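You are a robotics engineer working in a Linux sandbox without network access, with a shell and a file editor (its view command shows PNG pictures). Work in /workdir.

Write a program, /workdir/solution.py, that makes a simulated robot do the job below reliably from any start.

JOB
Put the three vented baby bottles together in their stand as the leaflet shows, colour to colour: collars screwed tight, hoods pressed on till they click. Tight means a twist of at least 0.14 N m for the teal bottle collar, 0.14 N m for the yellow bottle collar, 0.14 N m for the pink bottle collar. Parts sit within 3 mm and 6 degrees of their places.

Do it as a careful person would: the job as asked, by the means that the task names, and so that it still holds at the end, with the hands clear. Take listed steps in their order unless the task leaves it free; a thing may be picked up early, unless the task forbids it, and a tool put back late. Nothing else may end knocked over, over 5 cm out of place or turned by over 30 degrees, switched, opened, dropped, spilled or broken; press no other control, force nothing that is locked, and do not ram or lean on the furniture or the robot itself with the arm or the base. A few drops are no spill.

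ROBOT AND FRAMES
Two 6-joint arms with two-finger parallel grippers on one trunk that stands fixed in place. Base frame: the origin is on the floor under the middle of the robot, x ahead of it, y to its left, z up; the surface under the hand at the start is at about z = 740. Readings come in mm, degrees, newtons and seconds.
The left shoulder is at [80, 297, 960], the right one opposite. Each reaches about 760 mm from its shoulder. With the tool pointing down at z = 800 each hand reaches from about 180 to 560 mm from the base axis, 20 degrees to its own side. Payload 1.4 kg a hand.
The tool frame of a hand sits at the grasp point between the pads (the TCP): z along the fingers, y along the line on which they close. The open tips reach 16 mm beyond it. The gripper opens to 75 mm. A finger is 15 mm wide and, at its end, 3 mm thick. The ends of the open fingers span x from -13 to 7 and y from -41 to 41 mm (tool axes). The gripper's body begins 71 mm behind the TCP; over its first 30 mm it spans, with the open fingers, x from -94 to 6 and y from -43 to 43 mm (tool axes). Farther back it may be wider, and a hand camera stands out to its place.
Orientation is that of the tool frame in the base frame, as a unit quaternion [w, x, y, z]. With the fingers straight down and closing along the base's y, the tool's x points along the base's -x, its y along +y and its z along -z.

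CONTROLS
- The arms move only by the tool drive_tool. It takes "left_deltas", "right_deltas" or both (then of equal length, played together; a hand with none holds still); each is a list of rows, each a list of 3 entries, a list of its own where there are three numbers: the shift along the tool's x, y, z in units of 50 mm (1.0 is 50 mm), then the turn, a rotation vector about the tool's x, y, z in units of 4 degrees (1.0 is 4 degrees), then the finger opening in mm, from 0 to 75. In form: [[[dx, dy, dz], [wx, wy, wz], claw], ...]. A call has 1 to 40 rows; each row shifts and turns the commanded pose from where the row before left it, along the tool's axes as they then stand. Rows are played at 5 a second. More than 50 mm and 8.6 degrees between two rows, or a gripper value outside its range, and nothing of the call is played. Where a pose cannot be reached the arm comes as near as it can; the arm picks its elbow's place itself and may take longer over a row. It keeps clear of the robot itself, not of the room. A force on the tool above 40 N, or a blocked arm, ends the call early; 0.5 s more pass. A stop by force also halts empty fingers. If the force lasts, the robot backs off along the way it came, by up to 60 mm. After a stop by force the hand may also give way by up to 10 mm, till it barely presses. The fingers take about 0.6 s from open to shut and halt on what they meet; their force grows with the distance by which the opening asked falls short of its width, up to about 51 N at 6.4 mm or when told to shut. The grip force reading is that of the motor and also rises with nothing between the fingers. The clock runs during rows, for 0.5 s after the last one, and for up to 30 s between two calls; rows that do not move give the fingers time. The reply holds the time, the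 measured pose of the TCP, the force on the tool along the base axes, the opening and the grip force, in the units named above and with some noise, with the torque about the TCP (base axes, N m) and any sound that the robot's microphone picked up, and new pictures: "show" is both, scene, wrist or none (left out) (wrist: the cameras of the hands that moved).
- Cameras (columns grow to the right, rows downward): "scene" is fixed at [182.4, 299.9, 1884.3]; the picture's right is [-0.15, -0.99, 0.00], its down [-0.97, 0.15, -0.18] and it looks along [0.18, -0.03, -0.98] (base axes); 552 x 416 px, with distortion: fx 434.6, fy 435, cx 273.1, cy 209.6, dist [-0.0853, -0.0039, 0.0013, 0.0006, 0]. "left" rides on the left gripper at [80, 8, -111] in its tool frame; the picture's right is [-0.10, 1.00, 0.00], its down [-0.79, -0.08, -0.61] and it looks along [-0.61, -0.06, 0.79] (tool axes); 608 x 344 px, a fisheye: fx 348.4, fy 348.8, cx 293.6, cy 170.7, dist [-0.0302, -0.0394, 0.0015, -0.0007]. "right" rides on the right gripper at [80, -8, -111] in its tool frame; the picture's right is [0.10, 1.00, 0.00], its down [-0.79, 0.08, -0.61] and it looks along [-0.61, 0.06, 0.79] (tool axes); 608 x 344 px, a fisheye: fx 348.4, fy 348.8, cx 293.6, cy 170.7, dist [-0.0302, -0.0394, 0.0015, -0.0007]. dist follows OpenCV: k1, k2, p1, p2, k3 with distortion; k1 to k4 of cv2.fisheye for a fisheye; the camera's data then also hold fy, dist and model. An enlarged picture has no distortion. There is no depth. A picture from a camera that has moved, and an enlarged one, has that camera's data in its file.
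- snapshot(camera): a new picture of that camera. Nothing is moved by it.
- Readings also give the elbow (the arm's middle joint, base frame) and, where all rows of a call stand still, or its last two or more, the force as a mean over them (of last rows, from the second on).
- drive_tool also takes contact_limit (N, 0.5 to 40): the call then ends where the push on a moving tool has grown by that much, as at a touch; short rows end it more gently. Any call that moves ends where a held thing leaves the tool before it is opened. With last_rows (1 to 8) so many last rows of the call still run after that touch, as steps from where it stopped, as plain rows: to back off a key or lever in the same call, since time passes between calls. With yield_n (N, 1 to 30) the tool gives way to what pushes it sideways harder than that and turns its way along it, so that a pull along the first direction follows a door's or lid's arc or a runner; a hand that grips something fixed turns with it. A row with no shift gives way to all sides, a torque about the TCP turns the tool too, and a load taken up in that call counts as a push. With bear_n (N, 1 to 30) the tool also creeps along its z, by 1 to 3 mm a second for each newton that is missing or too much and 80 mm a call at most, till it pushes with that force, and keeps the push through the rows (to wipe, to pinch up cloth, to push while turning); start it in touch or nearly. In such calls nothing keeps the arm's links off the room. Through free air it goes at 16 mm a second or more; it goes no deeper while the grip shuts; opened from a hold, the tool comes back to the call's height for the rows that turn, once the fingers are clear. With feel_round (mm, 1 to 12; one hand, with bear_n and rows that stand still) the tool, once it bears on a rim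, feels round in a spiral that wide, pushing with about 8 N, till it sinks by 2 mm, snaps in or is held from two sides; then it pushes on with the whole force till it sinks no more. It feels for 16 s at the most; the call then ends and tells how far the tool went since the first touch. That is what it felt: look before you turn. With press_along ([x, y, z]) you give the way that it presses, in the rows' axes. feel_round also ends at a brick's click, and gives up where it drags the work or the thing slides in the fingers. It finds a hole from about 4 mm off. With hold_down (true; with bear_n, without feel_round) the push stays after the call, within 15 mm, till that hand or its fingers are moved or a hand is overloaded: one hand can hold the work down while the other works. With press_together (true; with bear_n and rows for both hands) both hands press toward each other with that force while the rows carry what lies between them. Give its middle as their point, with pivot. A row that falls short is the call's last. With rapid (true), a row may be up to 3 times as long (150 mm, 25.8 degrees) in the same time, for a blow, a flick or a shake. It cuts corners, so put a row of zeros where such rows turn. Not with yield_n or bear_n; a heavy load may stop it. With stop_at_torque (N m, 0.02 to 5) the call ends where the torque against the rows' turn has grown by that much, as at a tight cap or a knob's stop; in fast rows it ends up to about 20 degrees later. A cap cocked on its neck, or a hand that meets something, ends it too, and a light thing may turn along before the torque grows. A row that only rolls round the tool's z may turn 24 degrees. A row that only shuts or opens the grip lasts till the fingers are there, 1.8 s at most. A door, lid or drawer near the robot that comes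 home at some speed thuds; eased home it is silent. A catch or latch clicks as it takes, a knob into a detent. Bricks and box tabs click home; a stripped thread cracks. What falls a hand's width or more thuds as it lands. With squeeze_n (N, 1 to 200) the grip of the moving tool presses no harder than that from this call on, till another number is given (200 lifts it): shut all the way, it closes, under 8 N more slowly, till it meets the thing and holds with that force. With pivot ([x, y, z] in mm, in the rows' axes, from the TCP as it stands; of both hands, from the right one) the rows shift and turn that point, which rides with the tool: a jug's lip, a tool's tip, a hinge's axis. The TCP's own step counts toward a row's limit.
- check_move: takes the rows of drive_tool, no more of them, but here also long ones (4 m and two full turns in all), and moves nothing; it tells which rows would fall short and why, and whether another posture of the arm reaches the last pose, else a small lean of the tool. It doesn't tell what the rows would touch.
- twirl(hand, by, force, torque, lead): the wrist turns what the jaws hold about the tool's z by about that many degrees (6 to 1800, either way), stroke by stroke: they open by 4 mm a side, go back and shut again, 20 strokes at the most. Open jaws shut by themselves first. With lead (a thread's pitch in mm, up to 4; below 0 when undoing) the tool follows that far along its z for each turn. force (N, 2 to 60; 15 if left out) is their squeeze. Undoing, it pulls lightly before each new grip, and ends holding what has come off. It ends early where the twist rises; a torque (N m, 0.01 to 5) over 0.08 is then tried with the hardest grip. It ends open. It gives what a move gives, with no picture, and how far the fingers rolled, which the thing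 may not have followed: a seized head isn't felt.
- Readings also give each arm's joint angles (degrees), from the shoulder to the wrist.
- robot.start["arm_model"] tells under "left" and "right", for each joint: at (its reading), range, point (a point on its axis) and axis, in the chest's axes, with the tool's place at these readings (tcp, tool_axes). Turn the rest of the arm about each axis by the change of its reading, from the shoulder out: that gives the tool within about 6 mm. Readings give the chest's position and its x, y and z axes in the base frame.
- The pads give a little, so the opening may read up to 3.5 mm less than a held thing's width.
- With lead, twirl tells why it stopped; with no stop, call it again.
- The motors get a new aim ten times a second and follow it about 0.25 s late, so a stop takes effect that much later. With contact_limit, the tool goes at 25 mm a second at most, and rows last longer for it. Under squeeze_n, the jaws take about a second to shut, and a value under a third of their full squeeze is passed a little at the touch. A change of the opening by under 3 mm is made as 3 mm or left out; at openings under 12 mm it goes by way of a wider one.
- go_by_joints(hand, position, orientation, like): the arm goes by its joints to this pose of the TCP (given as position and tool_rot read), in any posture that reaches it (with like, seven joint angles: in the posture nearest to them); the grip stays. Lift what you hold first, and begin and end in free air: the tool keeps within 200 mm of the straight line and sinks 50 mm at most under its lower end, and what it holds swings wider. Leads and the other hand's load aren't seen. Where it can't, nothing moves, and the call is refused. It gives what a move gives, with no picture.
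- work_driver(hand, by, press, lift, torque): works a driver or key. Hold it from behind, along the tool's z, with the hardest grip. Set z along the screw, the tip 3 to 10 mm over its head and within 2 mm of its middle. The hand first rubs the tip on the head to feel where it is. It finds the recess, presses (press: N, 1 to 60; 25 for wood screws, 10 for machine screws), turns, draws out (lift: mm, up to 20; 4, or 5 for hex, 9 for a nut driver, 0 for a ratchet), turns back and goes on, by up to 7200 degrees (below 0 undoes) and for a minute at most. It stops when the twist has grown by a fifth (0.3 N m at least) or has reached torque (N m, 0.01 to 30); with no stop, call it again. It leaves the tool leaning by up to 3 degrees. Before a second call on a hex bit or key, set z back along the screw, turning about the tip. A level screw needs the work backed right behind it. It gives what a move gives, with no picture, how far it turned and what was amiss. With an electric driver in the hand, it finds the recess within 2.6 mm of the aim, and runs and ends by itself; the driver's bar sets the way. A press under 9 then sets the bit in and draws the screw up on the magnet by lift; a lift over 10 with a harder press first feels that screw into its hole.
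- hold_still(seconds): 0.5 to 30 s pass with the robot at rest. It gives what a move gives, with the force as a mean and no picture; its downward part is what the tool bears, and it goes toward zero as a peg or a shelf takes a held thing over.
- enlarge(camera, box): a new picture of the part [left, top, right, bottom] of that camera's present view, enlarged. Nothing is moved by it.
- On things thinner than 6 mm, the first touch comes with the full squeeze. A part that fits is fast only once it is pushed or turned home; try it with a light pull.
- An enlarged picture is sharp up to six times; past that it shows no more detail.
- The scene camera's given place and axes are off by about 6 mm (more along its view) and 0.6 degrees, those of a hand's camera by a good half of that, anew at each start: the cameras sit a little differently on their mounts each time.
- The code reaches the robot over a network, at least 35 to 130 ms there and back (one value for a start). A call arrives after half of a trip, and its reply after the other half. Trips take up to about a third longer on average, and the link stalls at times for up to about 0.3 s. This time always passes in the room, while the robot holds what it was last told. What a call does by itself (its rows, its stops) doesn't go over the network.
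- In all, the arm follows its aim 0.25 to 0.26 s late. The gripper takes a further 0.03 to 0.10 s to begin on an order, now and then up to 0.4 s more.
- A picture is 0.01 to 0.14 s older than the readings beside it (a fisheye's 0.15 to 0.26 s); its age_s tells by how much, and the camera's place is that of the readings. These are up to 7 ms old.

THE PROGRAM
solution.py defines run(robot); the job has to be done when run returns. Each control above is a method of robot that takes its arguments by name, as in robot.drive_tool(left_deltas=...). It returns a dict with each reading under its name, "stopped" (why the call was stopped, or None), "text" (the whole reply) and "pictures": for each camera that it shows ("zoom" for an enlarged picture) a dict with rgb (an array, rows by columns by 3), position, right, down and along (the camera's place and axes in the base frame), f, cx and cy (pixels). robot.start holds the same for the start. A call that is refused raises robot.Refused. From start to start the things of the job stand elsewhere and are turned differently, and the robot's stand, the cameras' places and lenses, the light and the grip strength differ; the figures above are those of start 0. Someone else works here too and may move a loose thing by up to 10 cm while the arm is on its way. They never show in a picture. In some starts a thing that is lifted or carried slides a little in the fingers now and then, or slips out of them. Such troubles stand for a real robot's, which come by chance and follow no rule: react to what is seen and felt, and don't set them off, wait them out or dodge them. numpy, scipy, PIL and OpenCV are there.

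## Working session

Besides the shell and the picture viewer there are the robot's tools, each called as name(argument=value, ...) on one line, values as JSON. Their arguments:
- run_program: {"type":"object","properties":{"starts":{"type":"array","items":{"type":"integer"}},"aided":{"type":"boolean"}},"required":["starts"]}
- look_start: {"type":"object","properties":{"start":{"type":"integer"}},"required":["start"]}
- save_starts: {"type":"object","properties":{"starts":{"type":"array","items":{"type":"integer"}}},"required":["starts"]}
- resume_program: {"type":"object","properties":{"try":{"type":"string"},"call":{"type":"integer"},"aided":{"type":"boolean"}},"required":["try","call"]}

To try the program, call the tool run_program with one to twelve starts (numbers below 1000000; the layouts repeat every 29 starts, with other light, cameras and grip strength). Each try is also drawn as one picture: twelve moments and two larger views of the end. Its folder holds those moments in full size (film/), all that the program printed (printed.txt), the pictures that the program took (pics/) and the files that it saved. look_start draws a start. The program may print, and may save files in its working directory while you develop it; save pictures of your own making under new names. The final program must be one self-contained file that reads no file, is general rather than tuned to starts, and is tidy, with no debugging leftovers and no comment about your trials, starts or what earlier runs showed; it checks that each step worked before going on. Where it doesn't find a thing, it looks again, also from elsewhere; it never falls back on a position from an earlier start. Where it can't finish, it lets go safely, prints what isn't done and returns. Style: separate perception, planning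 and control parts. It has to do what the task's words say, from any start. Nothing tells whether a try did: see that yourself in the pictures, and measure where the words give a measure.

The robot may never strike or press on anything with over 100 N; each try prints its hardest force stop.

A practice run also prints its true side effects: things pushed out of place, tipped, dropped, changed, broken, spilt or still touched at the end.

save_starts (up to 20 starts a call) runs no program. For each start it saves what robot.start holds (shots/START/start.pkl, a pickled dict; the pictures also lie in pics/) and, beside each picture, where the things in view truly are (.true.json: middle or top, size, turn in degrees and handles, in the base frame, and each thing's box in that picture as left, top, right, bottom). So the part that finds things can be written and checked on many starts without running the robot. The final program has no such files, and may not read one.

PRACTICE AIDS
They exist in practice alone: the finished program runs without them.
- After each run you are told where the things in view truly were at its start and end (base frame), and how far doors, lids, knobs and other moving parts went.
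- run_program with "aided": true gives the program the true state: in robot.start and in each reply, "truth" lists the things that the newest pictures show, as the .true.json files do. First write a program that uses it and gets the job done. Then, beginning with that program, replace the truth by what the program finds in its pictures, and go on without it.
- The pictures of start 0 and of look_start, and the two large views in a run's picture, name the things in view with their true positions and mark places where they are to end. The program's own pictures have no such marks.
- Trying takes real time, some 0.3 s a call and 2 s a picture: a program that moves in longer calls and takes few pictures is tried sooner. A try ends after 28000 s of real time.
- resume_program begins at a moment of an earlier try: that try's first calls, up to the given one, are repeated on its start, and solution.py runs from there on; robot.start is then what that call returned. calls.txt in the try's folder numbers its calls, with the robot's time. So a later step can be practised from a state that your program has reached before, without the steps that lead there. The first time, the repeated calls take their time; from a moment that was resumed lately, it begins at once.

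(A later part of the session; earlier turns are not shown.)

```bash
cd /workdir && ls -la . src exp old tmp && wc -l src/*.py && cat mk.sh
```

```text
.:
total 96
drwxr-xr-x 11 agent agent  4096 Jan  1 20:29 .
drwxr-xr-x 22 root  root   4096 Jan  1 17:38 ..
drwxr-xr-x  2 agent agent  4096 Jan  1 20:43 __pycache__
drwxr-xr-x  2 agent agent  4096 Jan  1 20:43 exp
-rwxr-xr-x  1 agent agent   136 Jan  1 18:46 mk.sh
-rw-r--r--  1 agent agent   775 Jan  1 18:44 mont.py
drwxr-xr-x  2 agent agent  4096 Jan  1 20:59 old
drwxr-xr-x  2 agent agent  4096 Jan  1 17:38 pics
drwxr-xr-x 36 agent agent  4096 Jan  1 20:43 runs
drwxr-xr-x 22 agent agent  4096 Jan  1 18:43 shots
-rw-r--r--  1 agent agent 33340 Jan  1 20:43 solution.py
drwxr-xr-x  2 agent agent  4096 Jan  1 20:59 src
drwxr-xr-x  3 agent agent  4096 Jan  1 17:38 start0
drwxr-xr-x  2 agent agent  4096 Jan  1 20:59 tmp
-rw-r--r--  1 agent agent   758 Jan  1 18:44 tr.py

exp:
total 80
drwxr-xr-x  2 agent agent 4096 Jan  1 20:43 .
drwxr-xr-x 11 agent agent 4096 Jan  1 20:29 ..
-rw-r--r--  1 agent agent 3949 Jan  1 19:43 asm.py
-rw-r--r--  1 agent agent 3402 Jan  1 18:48 base.py
-rw-r--r--  1 agent agent 2119 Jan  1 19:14 dev.py
-rw-r--r--  1 agent agent 1139 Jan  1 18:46 e1.py
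-rw-r--r--  1 agent agent 1034 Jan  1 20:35 e10.py
-rw-r--r--  1 agent agent 1467 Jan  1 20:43 e11.py
-rw-r--r--  1 agent agent 2346 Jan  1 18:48 e2.py
-rw-r--r--  1 agent agent 1613 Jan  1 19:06 e3.py
-rw-r--r--  1 agent agent 1302 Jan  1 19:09 e4.py
-rw-r--r--  1 agent agent 1635 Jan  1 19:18 e5.py
-rw-r--r--  1 agent agent 1503 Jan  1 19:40 e6.py
-rw-r--r--  1 agent agent 1602 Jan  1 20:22 e7.py
-rw-r--r--  1 agent agent  487 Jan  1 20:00 e8.py
-rw-r--r--  1 agent agent 1068 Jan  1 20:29 e9.py
-rw-r--r--  1 agent agent 1023 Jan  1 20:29 paths.py
-rw-r--r--  1 agent agent 1588 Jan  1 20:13 scr.py
-rw-r--r--  1 agent agent 7905 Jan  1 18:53 vis.py

old:
total 32
drwxr-xr-x  2 agent agent 4096 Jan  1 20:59 .
drwxr-xr-x 11 agent agent 4096 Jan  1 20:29 ..
-rw-r--r--  1 agent agent 5732 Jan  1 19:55 d_control.py
-rw-r--r--  1 agent agent 5732 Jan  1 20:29 d_control_v1.py
-rw-r--r--  1 agent agent 5761 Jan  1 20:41 e_control_v1.py

src:
total 72
drwxr-xr-x  2 agent agent  4096 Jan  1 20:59 .
drwxr-xr-x 11 agent agent  4096 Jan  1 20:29 ..
-rw-r--r--  1 agent agent  7815 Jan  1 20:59 a_geometry.py
-rw-r--r--  1 agent agent 20344 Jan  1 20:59 b_vision.py
-rw-r--r--  1 agent agent 14074 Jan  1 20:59 c_finding.py
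-rw-r--r--  1 agent agent  8364 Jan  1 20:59 d_atlas.py
-rw-r--r--  1 agent agent  6549 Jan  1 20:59 e_eyes.py

tmp:
total 124436
drwxr-xr-x  2 agent agent     4096 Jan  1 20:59 .
drwxr-xr-x 11 agent agent     4096 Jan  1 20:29 ..
-rw-r--r--  1 agent agent  2139587 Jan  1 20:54 _o.png
-rw-r--r--  1 agent agent     3567 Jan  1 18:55 ba.py
-rw-r--r--  1 agent agent 52062121 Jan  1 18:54 cal0p.pkl
-rw-r--r--  1 agent agent 52062121 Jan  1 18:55 cal0q.pkl
-rw-r--r--  1 agent agent  1562819 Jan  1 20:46 cols.pkl
-rw-r--r--  1 agent agent      629 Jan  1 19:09 err0.pkl
-rw-r--r--  1 agent agent     3028 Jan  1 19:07 fing.py
-rw-r--r--  1 agent agent      839 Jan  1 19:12 fr.py
-rw-r--r--  1 agent agent     1126 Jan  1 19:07 grip.py
-rw-r--r--  1 agent agent      429 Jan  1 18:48 k.py
-rw-r--r--  1 agent agent      479 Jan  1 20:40 k2.py
-rw-r--r--  1 agent agent     2322 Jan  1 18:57 kin.py
-rw-r--r--  1 agent agent     1367 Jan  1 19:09 kin2.py
-rw-r--r--  1 agent agent  1029548 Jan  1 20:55 m.png
-rw-r--r--  1 agent agent  1487886 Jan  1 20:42 m2.png
-rw-r--r--  1 agent agent      652 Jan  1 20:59 off.py
-rw-r--r--  1 agent agent     2644 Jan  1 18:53 pose0.py
-rw-r--r--  1 agent agent 16959965 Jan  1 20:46 poses.pkl
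-rw-r--r--  1 agent agent      513 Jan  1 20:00 reg.py
-rw-r--r--  1 agent agent     1612 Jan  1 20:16 reg2.py
-rw-r--r--  1 agent agent     1016 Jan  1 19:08 stiff.py
-rw-r--r--  1 agent agent     1459 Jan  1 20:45 t1.py
-rw-r--r--  1 agent agent     2991 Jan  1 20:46 t2.py
-rw-r--r--  1 agent agent      776 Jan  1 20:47 t3.py
-rw-r--r--  1 agent agent     1881 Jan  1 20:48 t4.py
-rw-r--r--  1 agent agent     1617 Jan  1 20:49 t5.py
-rw-r--r--  1 agent agent      624 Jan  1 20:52 t6.py
-rw-r--r--  1 agent agent     1507 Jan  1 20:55 t7.py
-rw-r--r--  1 agent agent     1571 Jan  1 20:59 t8.py
-rw-r--r--  1 agent agent      716 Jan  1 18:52 v.py
  186 src/a_geometry.py
  362 src/b_vision.py
  263 src/c_finding.py
  162 src/d_atlas.py
  125 src/e_eyes.py
 1098 total
#!/bin/bash
cat "$@" > /workdir/solution.py && python3 -m py_compile /workdir/solution.py && echo built $(wc -l < /workdir/solution.py)
```

```bash
cd /workdir && cat src/a_geometry.py
```

```text
import copy
import functools
import itertools

import cv2
import numpy as np
from scipy.linalg import block_diag
from scipy.spatial.transform import Rotation

# ======================================================================================
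# Geometry: rotations and the arms' kinematics. Lengths are in mm, angles in radians.
# ======================================================================================

TABLE = 740.0
UP = np.array([0.0, 0.0, 1.0])
DEG = np.pi / 180
SIDES = {"left": -1, "right": 1}
POINTING_DOWN = np.diag([-1.0, 1.0, -1.0])
UPPER_ARM = 264.0
FOREARM = np.array([245.0, 0.0, 60.0])
WRIST_LINK = 74.0
WRIST_TO_TCP = np.array([44.0, 0.0, 166.3])
PINCH = np.array([1.5, 0.0, 11.0])
JOINT_LOW = np.array([-110, -70, 27, -83, -80, -112]) * DEG
JOINT_HIGH = np.array([110, 110, 165, 84, 80, 112]) * DEG


def rot(axis, angle):
    """Rotation matrices about one of the three axes, for an angle or an array of angles."""
    i, j = (axis + 1) % 3, (axis + 2) % 3
    matrix = np.zeros(np.shape(angle) + (3, 3))
    matrix[..., axis, axis] = 1
    matrix[..., i, i] = matrix[..., j, j] = np.cos(angle)
    matrix[..., j, i] = np.sin(angle)
    matrix[..., i, j] = -matrix[..., j, i]
    return matrix


rot_x, rot_y, rot_z = (functools.partial(rot, axis) for axis in range(3))


def turn(vector):
    """The rotation matrix of a rotation vector."""
    return cv2.Rodrigues(np.array(vector, float))[0]


def turn_of(matrix):
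    """The rotation vector of a rotation matrix."""
    return Rotation.from_matrix(matrix).as_rotvec()


def unit(v):
    return v / (np.linalg.norm(v, axis=-1, keepdims=True) + 1e-12)


def swing(a, b):
    """The shortest rotation that takes direction a to direction b."""
    return turn(unit(np.cross(a, b) + [1e-9, 0, 0]) * angle_between(a, b))


def angle_between(a, b):
    return np.arctan2(np.linalg.norm(np.cross(a, b)), np.dot(a, b))


def heading(azimuth):
    return rot_z(azimuth)[..., 0]


def flat_distance(a, b):
    return float(np.hypot(a[0] - b[0], a[1] - b[1]))


def tool_axes(azimuth, lean):
    """The tool with its jaws closing level and its fingers leaning from plumb toward the azimuth."""
    return rot_z(azimuth) @ rot_y(-lean) @ POINTING_DOWN


def arm_base(side):
    return np.array([60.0, -300.0 * SIDES[side], 960.0])


def skeleton(side, q):
    """Shoulder, elbow, pitch joint, wrist point, TCP and tool axes of the ideal arm."""
    q = np.moveaxis(q, -1, 0)
    plane = rot_z(q[0])
    shoulder = arm_base(side) + plane[..., 0] * 20
    elbow = shoulder + (plane @ rot_y(q[1]))[..., 2] * UPPER_ARM
    pitch_joint = elbow + plane @ rot_y(q[1] + q[2] - np.pi / 2) @ FOREARM
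    link = plane @ rot_y(q[1] + q[2] + q[3] - np.pi)
    wrist = pitch_joint - link[..., 2] * WRIST_LINK
    axes = link @ rot_x(-q[4]) @ rot_z(-q[5]) @ POINTING_DOWN
    return shoulder, elbow, pitch_joint, wrist, wrist + axes @ WRIST_TO_TCP, axes


def forward(side, q):
    return skeleton(side, q)[4:]


def inverse(side, tcp, axes):
    """Joint angles of the ideal arm with its elbow up; not a number beyond its reach."""
    wrist = tcp - axes @ WRIST_TO_TCP - arm_base(side)
    azimuth = np.arctan2(wrist[..., 1], wrist[..., 0])
    hand = rot_z(-azimuth) @ axes @ POINTING_DOWN
    pitch, sway = np.arctan2(hand[..., 0, 2], hand[..., 2, 2]), np.arcsin(np.clip(hand[..., 1, 2], -1, 1))
    rolled = rot_x(sway) @ rot_y(-pitch) @ hand
    out = np.hypot(wrist[..., 0], wrist[..., 1]) + np.sin(pitch) * WRIST_LINK - 20
    up = wrist[..., 2] + np.cos(pitch) * WRIST_LINK
    cosine = (UPPER_ARM ** 2 + out ** 2 + up ** 2 - FOREARM @ FOREARM) / (2 * UPPER_ARM * np.hypot(out, up))
    shoulder = np.arctan2(out, up) - np.arccos(np.where(np.abs(cosine) < 1, cosine, np.nan))
    forearm = np.arctan2(np.cos(shoulder) * UPPER_ARM - up, out - np.sin(shoulder) * UPPER_ARM)
    elbow = forearm + np.arctan2(FOREARM[2], FOREARM[0]) + np.pi / 2 - shoulder
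    return np.stack([azimuth, shoulder, elbow, pitch + np.pi - shoulder - elbow, sway,
                     -np.arctan2(rolled[..., 1, 0], rolled[..., 0, 0])], -1)


def freedom(q):
    """How far the joint nearest to one of its limits is from it; negative where there are no such angles."""
    return np.nan_to_num(np.minimum(q - JOINT_LOW, JOINT_HIGH - q).min(-1), nan=-1)


def jacobian(side, q, point=None):
    """How a point riding with the tool (rows 0-2) and the tool's turn (rows 3-5) follow the joints."""
    shoulder, elbow, pitch_joint, wrist, tcp, axes = skeleton(side, q)
    across = rot_z(q[0])[:, 1]
    sway_axis = -(rot_z(q[0]) @ rot_y(q[1] + q[2] + q[3] - np.pi))[:, 0]
    joint_axes = np.array([UP, across, across, across, sway_axis, axes[:, 2]])
    pivots = np.array([arm_base(side), shoulder, elbow, pitch_joint, wrist, wrist])
    return np.vstack([np.cross(joint_axes, (tcp if point is None else point) - pivots).T, joint_axes.T])


def weight_torques(side, q):
    """Roughly the torque (N m) with which the arm's own weight loads each joint."""
    shoulder, elbow, pitch_joint, wrist, _, axes = skeleton(side, q)
    masses = np.array([1.5, 1.0, 0.45, 1.1])
    centres = np.stack([(shoulder + elbow) / 2, (elbow + pitch_joint) / 2, wrist, wrist + 70 * axes[..., 2]], -2)
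    plane, torques = rot_z(q[..., 0]), np.zeros(q.shape)
    for k, pivot in enumerate((shoulder, elbow, pitch_joint)):
        torques[..., k + 1] = ((centres[..., k:, :] - pivot[..., None, :]) @ plane)[..., 0] @ masses[k:]
    torques[..., 4] = -70 * masses[3] * np.sin(q[..., 4]) * np.cos(q[..., 1:4].sum(-1) - np.pi)
    return torques * 9.81e-3


class ArmModel:
    """Where an arm and its camera truly are for given motor readings.

    The errors: 6 joint offsets, 4 flexes under weight, 6 plays, the base's shift (3) and tilt (2),
    and the camera mount's shift (3) and turn (3).
    """

    OFFSET, FLEX, PLAY = slice(0, 6), slice(6, 10), slice(10, 16)
    SHIFT, TILT, MOUNT = slice(16, 19), slice(19, 21), slice(21, 27)
    EXPECTED = np.r_[np.zeros(6), np.array([0, 0, 0.25, 1.4]) * DEG,
                     np.array([0.11, 0.08, 0.02, 0.04, 0.18, 0.07]) * DEG, 0, 0, 0, 0, -0.8 * DEG, np.zeros(6)]
    SPREAD = np.r_[np.array([1.5, 1.5, 1.5, 3, 3, 3, 0.06, 0.1, 0.4, 0.8]) * DEG, np.full(6, 0.06 * DEG),
                   12, 12, 5, 0.7 * DEG, 0.7 * DEG, 4, 3, 4, np.full(3, 0.4 * DEG)]

    def __init__(self, side, errors=None):
        self.side = side
        self.errors = self.EXPECTED.copy() if errors is None else errors
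        s = SIDES[side]
        u, _, v = np.linalg.svd(np.array([[0.098 * s, 0.995, 0], [-0.787, 0.078 * s, -0.612],
                                          [-0.609, 0.06 * s, 0.791]]).T)
        self.nominal_mount = np.array([80.5, -8.0 * s, -111.0]), u @ v

    def bend(self, q, slack):
        e = self.errors
        return e[self.OFFSET] + np.r_[0, e[self.FLEX], 0] * weight_torques(self.side, q) - e[self.PLAY] * slack

    def mount(self):
        e = self.errors[self.MOUNT]
        return self.nominal_mount[0] + e[:3], turn(e[3:]) @ self.nominal_mount[1]

    def tool(self, q, slack=0):
        tcp, axes = forward(self.side, q + self.bend(q, slack))
        base, tilt = arm_base(self.side), turn(np.r_[self.errors[self.TILT], 0])
        return base + self.errors[self.SHIFT] + (tcp - base) @ tilt.T, tilt @ axes

    def camera(self, q, slack=0):
        (tcp, axes), (place, view) = self.tool(q, slack), self.mount()
        return tcp + axes @ place, axes @ view

    def joints(self, tcp, axes, slack=0):
        """The readings at which the tool truly has this pose."""
        base, tilt = arm_base(self.side), turn(np.r_[self.errors[self.TILT], 0])
        q = inverse(self.side, base + (tcp - base - self.errors[self.SHIFT]) @ tilt, tilt.T @ axes)
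        return q - self.bend(q - self.errors[self.OFFSET], slack)
```

```bash
cd /workdir && cat src/b_vision.py
```

```text
# ======================================================================================
# Perception, part 1: pictures, the shapes of the parts, and fitting the one to the other.
# ======================================================================================

class View:
    """A picture and the pose of the camera that took it."""

    def __init__(self, picture):
        self.rgb = picture["rgb"]
        self.size = np.array(self.rgb.shape[1::-1])
        self.focal = np.array([picture["f"], picture.get("fy", picture["f"])])
        self.centre = np.array([picture["cx"], picture["cy"]])
        self.lens, self.distortion = picture.get("model"), picture.get("dist")
        self.eye = np.array(picture["position"], float)
        u, _, v = np.linalg.svd(np.array([picture["right"], picture["down"], picture["along"]]).T)
        self.axes = u @ v
        self.lab = cv2.cvtColor(self.rgb.astype(np.float32) / 255, cv2.COLOR_RGB2Lab)
        self.hidden = np.zeros(self.rgb.shape[:2], np.float32)
        self._slopes = self._palette = None

    def project(self, points):
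        return self.project_own((np.asarray(points, float) - self.eye) @ self.axes)

    def project_own(self, points):
        """Pixels of points given in the camera's own axes."""
        xy = points[..., :2] / np.maximum(points[..., 2:], 1e-3)
        r2, k = (xy ** 2).sum(-1, keepdims=True), self.distortion
        if self.lens == "fisheye":
            r = np.sqrt(r2) + 1e-9
            t = np.minimum(np.arctan(r), 1.25)
            xy = xy / r * t * (1 + t ** 2 * (k[0] + t ** 2 * (k[1] + t ** 2 * (k[2] + t ** 2 * k[3]))))
        elif self.lens == "radial":
            r2, x, y = np.minimum(r2, 1.5), xy[..., :1], xy[..., 1:]
            xy = xy * (1 + r2 * (k[0] + r2 * (k[1] + r2 * k[4]))) + np.concatenate(
                [2 * k[2] * x * y + k[3] * (r2 + 2 * x * x), k[2] * (r2 + 2 * y * y) + 2 * k[3] * x * y], -1)
        return xy * self.focal + self.centre

    def shift(self, step):
        self.eye, self.axes = self.eye + step[:3], turn(step[3:]) @ self.axes

    def shows(self, pixels, margin=0):
        return ((pixels >= margin) & (pixels <= self.size - 1 - margin)).all(-1)

    def clear(self, pixels, margin=0):
        """Whether these pixels are in the picture and not covered by the robot."""
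        return self.shows(pixels, margin) & (sample(self.hidden, pixels) < 0.1)

    def pixel_size(self, point):
        return np.linalg.norm(point - self.eye) / self.focal[0]

    def pull(self, points, normals):
        """How far each point's pixel moves along its normal for 1 mm along the three axes."""
        moved = self.project(points[:, None] + 0.01 * np.eye(3)) - self.project(points)[:, None]
        return np.einsum("nij,nj->ni", moved, normals) / 0.01

    def leverage(self, edges):
        """How far each edge's pixel moves across the edge for a shift and a turn of the camera."""
        pull = self.pull(edges.points, edges.across)
        return -np.hstack([pull, np.cross(edges.points - self.eye, pull)])

    def slopes(self):
        if self._slopes is None:
            smooth = cv2.GaussianBlur(self.lab, (0, 0), 1.2)
            self._slopes = cv2.Sobel(smooth, cv2.CV_32F, 1, 0) / 8, cv2.Sobel(smooth, cv2.CV_32F, 0, 1) / 8
        return self._slopes

    def palette(self):
        self._palette = self._palette or Palette(self)
        return self._palette

    def hide(self, corners, margin):
        """Marks the convex body with these corners as covering the picture."""
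        between = np.linspace(0, 1, 5)[:, None, None, None]
        points = (corners[:, None] * between + corners[None] * (1 - between)).reshape(-1, 3)
        points = points[(points - self.eye) @ self.axes[:, 2] > 10]
        if len(points):
            hull = cv2.convexHull(np.clip(self.project(points), -3000, 3000).astype(np.int32))
            cv2.fillConvexPoly(self.hidden, hull, 1.0)
            cv2.polylines(self.hidden, [hull], True, 1.0, 2 * margin + 1)


def sample(image, pixels):
    """The image's values at pixels of any array shape."""
    flat = np.asarray(pixels, np.float32).reshape(-1, 2)
    padded = np.zeros((len(flat) // 1024 + 1, 1024, 2), np.float32)
    padded.reshape(-1, 2)[:len(flat)] = flat
    values = cv2.remap(image, padded, None, cv2.INTER_LINEAR, borderMode=cv2.BORDER_REPLICATE)
    return values.reshape((-1,) + image.shape[2:])[:len(flat)].reshape(pixels.shape[:-1] + image.shape[2:])


INNER, SMOOTH, CREASE = -1, 0, 1


class Shape:
    """A solid of revolution. Its profile runs (radius, height, kind of corner) out, up and in again."""

    def __init__(self, profile):
        profile = np.array(profile, float)
        self.corners, self.kinds = profile[:, :2], profile[:, 2]
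        self.radius, self.height = self.corners.max(0)
        self.sides = np.roll(self.corners, -1, 0) - self.corners
        self.normals = unit(self.sides[:, ::-1] * [1, -1])
        section = np.zeros((int(self.height * 4) + 12, int(self.radius * 4) + 12), np.uint8)
        cv2.fillPoly(section, [np.round((self.corners * 4 + [0, 4]) * 16).astype(np.int32)], 1, shift=4)
        self.section = cv2.erode(section, np.ones((3, 3), np.uint8), borderType=cv2.BORDER_REPLICATE) > 0

    def contains(self, points):
        column = (np.hypot(points[..., 0], points[..., 1]) * 4 + 0.5).astype(int)
        row = (points[..., 2] * 4 + 4.5).astype(int)
        return self.section[np.clip(row, 0, len(self.section) - 1), np.minimum(column, self.section.shape[1] - 1)]

    def edges(self, eye, spacing):
        """Points, tangents and normals of the edges that face the eye, and which of them are outline."""
        away, bearing = np.hypot(eye[0], eye[1]) + 1e-9, np.arctan2(eye[1], eye[0])
        rows = []
        for i, (r, h) in enumerate(self.corners):
            if self.kinds[i] == INNER:
                continue
            count = max(8, int(2 * np.pi * r / spacing))
            angles = (np.arange(count) + 0.5) * 2 * np.pi / count
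            below, above = (n[0] * (away * np.cos(angles) - r) + n[1] * (eye[2] - h) > 0
                            for n in (self.normals[i - 1], self.normals[i]))
            keep = (below ^ above) | (below & above & (self.kinds[i] == CREASE))
            normal = unit(self.normals[i - 1] + self.normals[i])
            rows += [(r, h, a, *normal, 0, 1, 0, outline) for a, outline in zip(angles[keep], (below ^ above)[keep])]
            normal, side = self.normals[i], self.sides[i]
            if self.kinds[(i + 1) % len(self.kinds)] != INNER and normal[0] > 0.05:
                cosine = (normal[0] * r - normal[1] * (eye[2] - h)) / (normal[0] * away)
                count = int(np.linalg.norm(side) / spacing + 0.7) if abs(cosine) < 1 else 0
                rows += [(*(self.corners[i] + side * (k + 0.5) / count), sign * np.arccos(cosine), *normal,
                          side[0], 0, side[1], 1) for k in range(count) for sign in (-1, 1)]
        r, h, angle, normal_out, normal_up, along_out, along_round, along_up, outline = np.array(rows).T[..., None]
        out = np.hstack([np.cos(angle + bearing), np.sin(angle + bearing), 0 * angle])
        tangents = unit(along_out * out + along_round * np.cross(UP, out) + along_up * UP)
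        return r * out + h * UP, tangents, normal_out * out + normal_up * UP, outline[:, 0] > 0


SHAPES = {
    "well": Shape([(0, 0, INNER), (31, 0, INNER), (31, 7, CREASE), (31, 31.2, CREASE), (30.2, 32, SMOOTH),
                   (28.2, 32, SMOOTH), (26.8, 30, CREASE), (26.8, 8, CREASE), (0, 8, INNER)]),
    "bottle": Shape([(0, 0, INNER), (23.1, 0, SMOOTH), (26, 2.8, SMOOTH), (26.05, 74, CREASE), (26.1, 79.5, CREASE),
                     (23.8, 87.1, SMOOTH), (19.4, 92.1, SMOOTH), (19.8, 96.2, SMOOTH), (20, 105, SMOOTH),
                     (19.4, 108, CREASE), (17, 108, CREASE), (17, 92, INNER), (24, 80, INNER), (24, 3, INNER),
                     (0, 3, INNER)]),
    "vent": Shape([(0, 0, INNER), (3.9, 0, SMOOTH), (4, 67, CREASE), (14.6, 67, SMOOTH), (16.4, 69, SMOOTH),
                   (16.4, 72, CREASE), (19, 72, SMOOTH), (19, 74, CREASE), (13, 74, SMOOTH), (13, 76.5, CREASE),
                   (12, 77.5, SMOOTH), (7, 77.5, SMOOTH), (7, 85.9, CREASE), (6, 87, SMOOTH), (0, 87, INNER)]),
    "teat": Shape([(0, 0, INNER), (19.1, 0, SMOOTH), (19.1, 2, CREASE), (15.2, 2, CREASE), (15.4, 12, SMOOTH),
                   (13.7, 19.1, SMOOTH), (8, 25.2, SMOOTH), (5, 29.9, SMOOTH), (5.7, 35.7, SMOOTH),
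                   (4.6, 38.4, SMOOTH), (3.5, 39.8, SMOOTH), (0, 40, INNER)]),
    "collar": Shape([(21, 0, INNER), (24.6, 0, SMOOTH), (24.6, 13.8, CREASE), (22.6, 13.8, SMOOTH),
                     (22.6, 18.8, CREASE), (21.3, 20, SMOOTH), (16, 20.1, CREASE), (16, 17, INNER), (21, 17, INNER)]),
    "capped": Shape([(0, 0, INNER), (23.1, 0, SMOOTH), (26, 2.8, SMOOTH), (26.05, 74, CREASE), (26.1, 79.5, CREASE),
                     (23.8, 87.1, SMOOTH), (19.4, 92.1, SMOOTH), (19.8, 96, SMOOTH), (24.6, 96, CREASE),
                     (24.6, 109.8, CREASE), (22.6, 109.8, SMOOTH), (22.6, 114.8, CREASE), (21.3, 116, SMOOTH),
                     (15.3, 116, CREASE), (15.4, 122, SMOOTH), (13.7, 129.1, SMOOTH), (8, 135.2, SMOOTH),
                     (5, 139.9, SMOOTH), (5.7, 145.7, SMOOTH), (3.5, 149.8, SMOOTH), (0, 150, INNER)]),
    "hood": Shape([(0, 0, INNER), (25.2, 0, SMOOTH), (25.1, 21.7, SMOOTH), (23.5, 32, SMOOTH), (18.5, 40.3, SMOOTH),
                   (11.1, 44.4, SMOOTH), (0, 45, INNER)]),
}


class Body:
    """A part with its place: the middle of its foot and the direction of its axis.

    A well also has a stack: the parts that are in it, placed relative to its foot.
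    """

    def __init__(self, kind, colour, foot, axis=UP, stack=()):
        self.kind, self.colour, self.shape, self.stack = kind, colour, SHAPES[kind], stack
        self.foot, self.axis = np.array(foot, float), np.array(axis, float)

    def __repr__(self):
        return f"{self.colour} {self.kind}" if self.colour else self.kind

    def at(self, height):
        return self.foot + self.axis * height

    def middle(self):
        return self.at(self.shape.height / 2)

    def axes(self):
        return swing(UP, self.axis)

    def moved(self, foot, axis=None):
        return Body(self.kind, self.colour, foot, self.axis if axis is None else axis, self.stack)

    def carried(self, origin, axes):
        """This body, given in a frame, in the coordinates in which that frame is given."""
        return self.moved(origin + axes @ self.foot, axes @ self.axis)

    def within(self, origin, axes):
        return self.moved((self.foot - origin) @ axes, self.axis @ axes)

    def contents(self):
        return [part.moved(self.foot + part.foot) for part in self.stack]

    def points(self, spacing):
        """Points all over the surface."""
        outer = self.shape.corners[self.shape.kinds != INNER]
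        profile = np.vstack([np.linspace(a, b, int(np.linalg.norm(b - a) / spacing) + 1, endpoint=False)
                             for a, b in zip(outer, outer[1:])] + [outer[-1:]])
        out = heading(np.linspace(0, 2 * np.pi, int(2 * np.pi * self.shape.radius / spacing), endpoint=False))
        return self.foot + (profile[:, :1, None] * out + profile[:, 1:, None] * UP).reshape(-1, 3) @ self.axes().T

    def screens(self, points, eye):
        """Which of the points this body hides from the eye."""
        rays, to_middle = unit(eye - points), self.middle() - points
        bound = np.hypot(self.shape.radius, self.shape.height / 2)
        nearest = (to_middle * rays).sum(1)
        crossing = ((to_middle ** 2).sum(1) - nearest ** 2 < bound ** 2) & (nearest > -bound)
        if crossing.any():
            steps, axes = nearest[crossing, None] + np.arange(-bound, bound), self.axes()
            trail = ((points[crossing] - self.foot) @ axes)[:, None] + steps[..., None] * (rays[crossing] @ axes)[:, None]
            crossing[crossing] = (self.shape.contains(trail) & (steps > 0.5)).any(1)
        return crossing


class Edges:
    """Points on edges in space, with their pixels and their directions in a view."""

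    def __init__(self, view, points, tangents, outward, outline):
        self.points, self.outline = points, outline
        self.pixels = view.project(points)
        self.along = unit(view.project(points + 0.1 * tangents) - self.pixels)
        across = self.along[:, ::-1] * [1, -1]
        flipped = ((view.project(points + 0.1 * outward) - self.pixels) * across).sum(1) < 0
        self.across = np.where(flipped[:, None], -across, across)

    @staticmethod
    def of(view, body, others=(), spacing=4.0, unscreened=False):
        """The edges of a body that a view can show, some pixels apart."""
        axes = body.axes()
        points, tangents, outward, outline = body.shape.edges((view.eye - body.foot) @ axes,
                                                              spacing * view.pixel_size(body.middle()))
        points, tangents, outward = body.foot + points @ axes.T, tangents @ axes.T, outward @ axes.T
        seen = unscreened | view.clear(view.project(points), 3) & ((points - view.eye) @ view.axes[:, 2] > 20)
        for screen in (body, *body.contents(), *others):
            seen[seen] = ~screen.screens(points[seen] + 0.3 * outward[seen], view.eye)
        return Edges(view, points[seen], tangents[seen], outward[seen], outline[seen])

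    def __len__(self):
        return len(self.points)

    def only(self, chosen):
        part = copy.copy(self)
        vars(part).update({name: values[chosen] for name, values in vars(self).items()})
        return part

    @staticmethod
    def joined(parts):
        whole = copy.copy(parts[0])
        vars(whole).update({name: np.concatenate([vars(part)[name] for part in parts]) for name in vars(whole)})
        return whole

    def match(self, view, reach):
        """For each point, how far off the picture's edge lies (pixels) and how plain that edge is (0 to 1)."""
        steps = np.arange(-reach - 1.5, reach + 1.51, 0.5)
        lines = self.pixels[:, None] + steps[:, None] * self.across[:, None]
        colours = sum(sample(view.lab, lines + k * self.along[:, None]) for k in (-1, 0, 1)) / 3
        slope, steps = np.linalg.norm(colours[:, 4:] - colours[:, :-4], axis=2), steps[2:-2]
        peaks = (slope[:, 1:-1] >= slope[:, :-2]) & (slope[:, 1:-1] > slope[:, 2:])
        merit = peaks * np.sqrt(slope[:, 1:-1]) * np.exp(-0.5 * (steps[1:-1] / reach) ** 2)
        best, each = merit.argmax(1) + 1, np.arange(len(self))
        before, peak, after = slope[each, best - 1], slope[each, best], slope[each, best + 1]
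        offsets = steps[best] + 0.25 * (before - after) / np.minimum(before - 2 * peak + after, -1e-6)
        return np.clip(offsets, -reach, reach), np.clip((peak - 2.5) / 8, 0, 1) * (merit.max(1) > 0)

    def evidence(self, view, pixels):
        """The mean strength (0 to 1) of the picture's edges across these edges, were they at these pixels."""
        slope_x, slope_y = (sample(s, pixels) for s in view.slopes())
        across = np.linalg.norm(slope_x * self.across[:, :1] + slope_y * self.across[:, 1:], axis=-1)
        along = np.linalg.norm(slope_x * self.along[:, :1] + slope_y * self.along[:, 1:], axis=-1)
        weights = np.where(self.outline, 1.0, 0.5)
        return (np.clip(across - along, 0, 4) * view.clear(pixels)) @ weights / (4 * weights.sum())


def robust_step(design, offsets, weights, scale, prior, prior_pull):
    """One outlier-proof least-squares step; returns it and the information that the data gave."""
    step = np.zeros(design.shape[1])
    for _ in range(4):
        trusted = weights / (1 + ((offsets - design @ step) / scale) ** 2)
        information = design.T @ (design * trusted[:, None])
        step = np.linalg.solve(information + prior, design.T @ (trusted * offsets) + prior @ prior_pull)
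    return step, information


class Fit:
    """A body fitted to a view. quality is the share of its outline that the picture bears out."""

    def __init__(self, view, guess, others=(), spread=(3, 3, 3), sway=0.0, reaches=(5, 3, 2, 1.5)):
        self.body, self.quality, self.count, self.shown = guess.moved(guess.foot), 0.0, 0, 0.0
        prior = np.diag(1 / np.r_[spread, max(sway, 1e-5), max(sway, 1e-5), max(sway, 1e-5)] ** 2)
        total = np.zeros(6)
        for reach in reaches:
            edges = Edges.of(view, self.body, others)
            if edges.outline.sum() < 8:
                return
            offsets, weights = edges.match(view, reach)
            pull, middle = view.pull(edges.points, edges.across), self.body.middle()
            design = np.hstack([pull, np.cross(edges.points - middle, pull)])
            step, self.information = robust_step(design, offsets, weights * np.where(edges.outline, 1, 0.4),
                                                 reach / 3, prior, -total)
            total += step
            axis = turn(step[3:]) @ self.body.axis
            self.body = guess.moved(middle + step[:3] - axis * guess.shape.height / 2, axis)
        agrees = (np.abs(offsets - design @ step) < 0.8) * np.minimum(2 * weights, 1)
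        self.count, self.quality = int(edges.outline.sum()), float(agrees[edges.outline].mean())
        self.shown = self.count / Edges.of(view, self.body, unscreened=True).outline.sum()

    def scatter(self, view):
        """The covariance of the fitted middle: what the edges leave open plus what the shape may be off."""
        ray = self.body.middle() - view.eye
        return (np.linalg.inv(self.information[:3, :3] + 1e-3 * np.eye(3)) / self.quality ** 2
                + np.outer(ray, ray) * 0.008 ** 2 + np.eye(3) * (0.15 + 0.3 * view.pixel_size(view.eye + ray)) ** 2)


def mosaic(tiles):
    """One picture put together from enlarged pictures of the same camera."""
    f = min(tile["f"] for tile in tiles)
    corners = np.array([(np.array(corner) - [tile["cx"], tile["cy"]]) * f / tile["f"] for tile in tiles
                        for corner in ((0, 0), tile["rgb"].shape[1::-1])])
    centre, size = -corners.min(0), np.ptp(corners, axis=0).astype(int)
    rgb = np.zeros((size[1], size[0], 3), np.uint8)
    for tile in tiles:
        scale = f / tile["f"]
        warp = np.c_[np.eye(2) * scale, centre - np.array([tile["cx"], tile["cy"]]) * scale]
        cv2.warpAffine(tile["rgb"], warp, tuple(size), rgb, cv2.INTER_LINEAR, cv2.BORDER_TRANSPARENT)
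    return dict(tiles[0], rgb=rgb, f=f, cx=centre[0], cy=centre[1])


FINGER_OUTLINE = np.array([(7, 23.8, -50.9), (6.8, 16.6, -32.7), (6.9, 10.1, -17.7), (6.6, 7.5, -10.4),
                           (6.7, 2.9, 15.3), (7, 1.8, 15.9), (6, 0, 16.1), (-4.3, 0, 15.9), (-17.6, 0, 1),
                           (-37.4, 1.4, -20.7)])
FINGER_PIECES = [np.array(corners, float) for corners in (
    [(7, 0, 16), (7, 2.8, 16), (-4.3, 0, 16), (7, 7.5, -10), (-27, 0, -10), (7, 0, -10)],
    [(7, 7.5, -10), (-27, 0, -10), (7, 0, -10), (7, 27, -56), (7, 0, -56), (-66, 0, -50)],
    [(8, 28, -54), (8, -50, -62), (-92, -50, -62), (-92, 28, -54), (8, 28, -90), (8, -50, -90)])]


def hide_fingers(view, tcp, axes, gap):
    for side in (-1, 1):
        for piece in FINGER_PIECES:
            view.hide(tcp + ((piece + [0, gap / 2, 0]) * [1, side, 1]) @ axes.T, 3)


def fit_mount(view, gap):
    """Moves a view that is posed in its tool's frame until the open fingers fit; returns the information gained."""
    sides = [(a + (b - a) * t, b - a) for a, b in zip(FINGER_OUTLINE, FINGER_OUTLINE[1:])
             for t in np.arange(0.8, np.linalg.norm(b - a), 1.6) / np.linalg.norm(b - a)]
    points, tangents = np.array(sides).transpose(1, 0, 2) + [[[0, gap / 2, 0]], [[0, 0, 0]]]
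    points, tangents = np.vstack([points, points * [1, -1, 1]]), unit(np.vstack([tangents, tangents * [1, -1, 1]]))
    prior, total = np.diag(1 / ArmModel.SPREAD[ArmModel.MOUNT] ** 2), np.zeros(6)
    for reach in (20, 14, 10, 6, 4, 2, 2):
        edges = Edges(view, points, tangents, tangents, np.ones(len(points), bool))
        offsets, weights = edges.match(view, reach)
        step, information = robust_step(view.leverage(edges), offsets, weights * view.shows(edges.pixels, 3),
                                        reach / 3, prior, -total)
        view.shift(step)
        total += step
    return information
```

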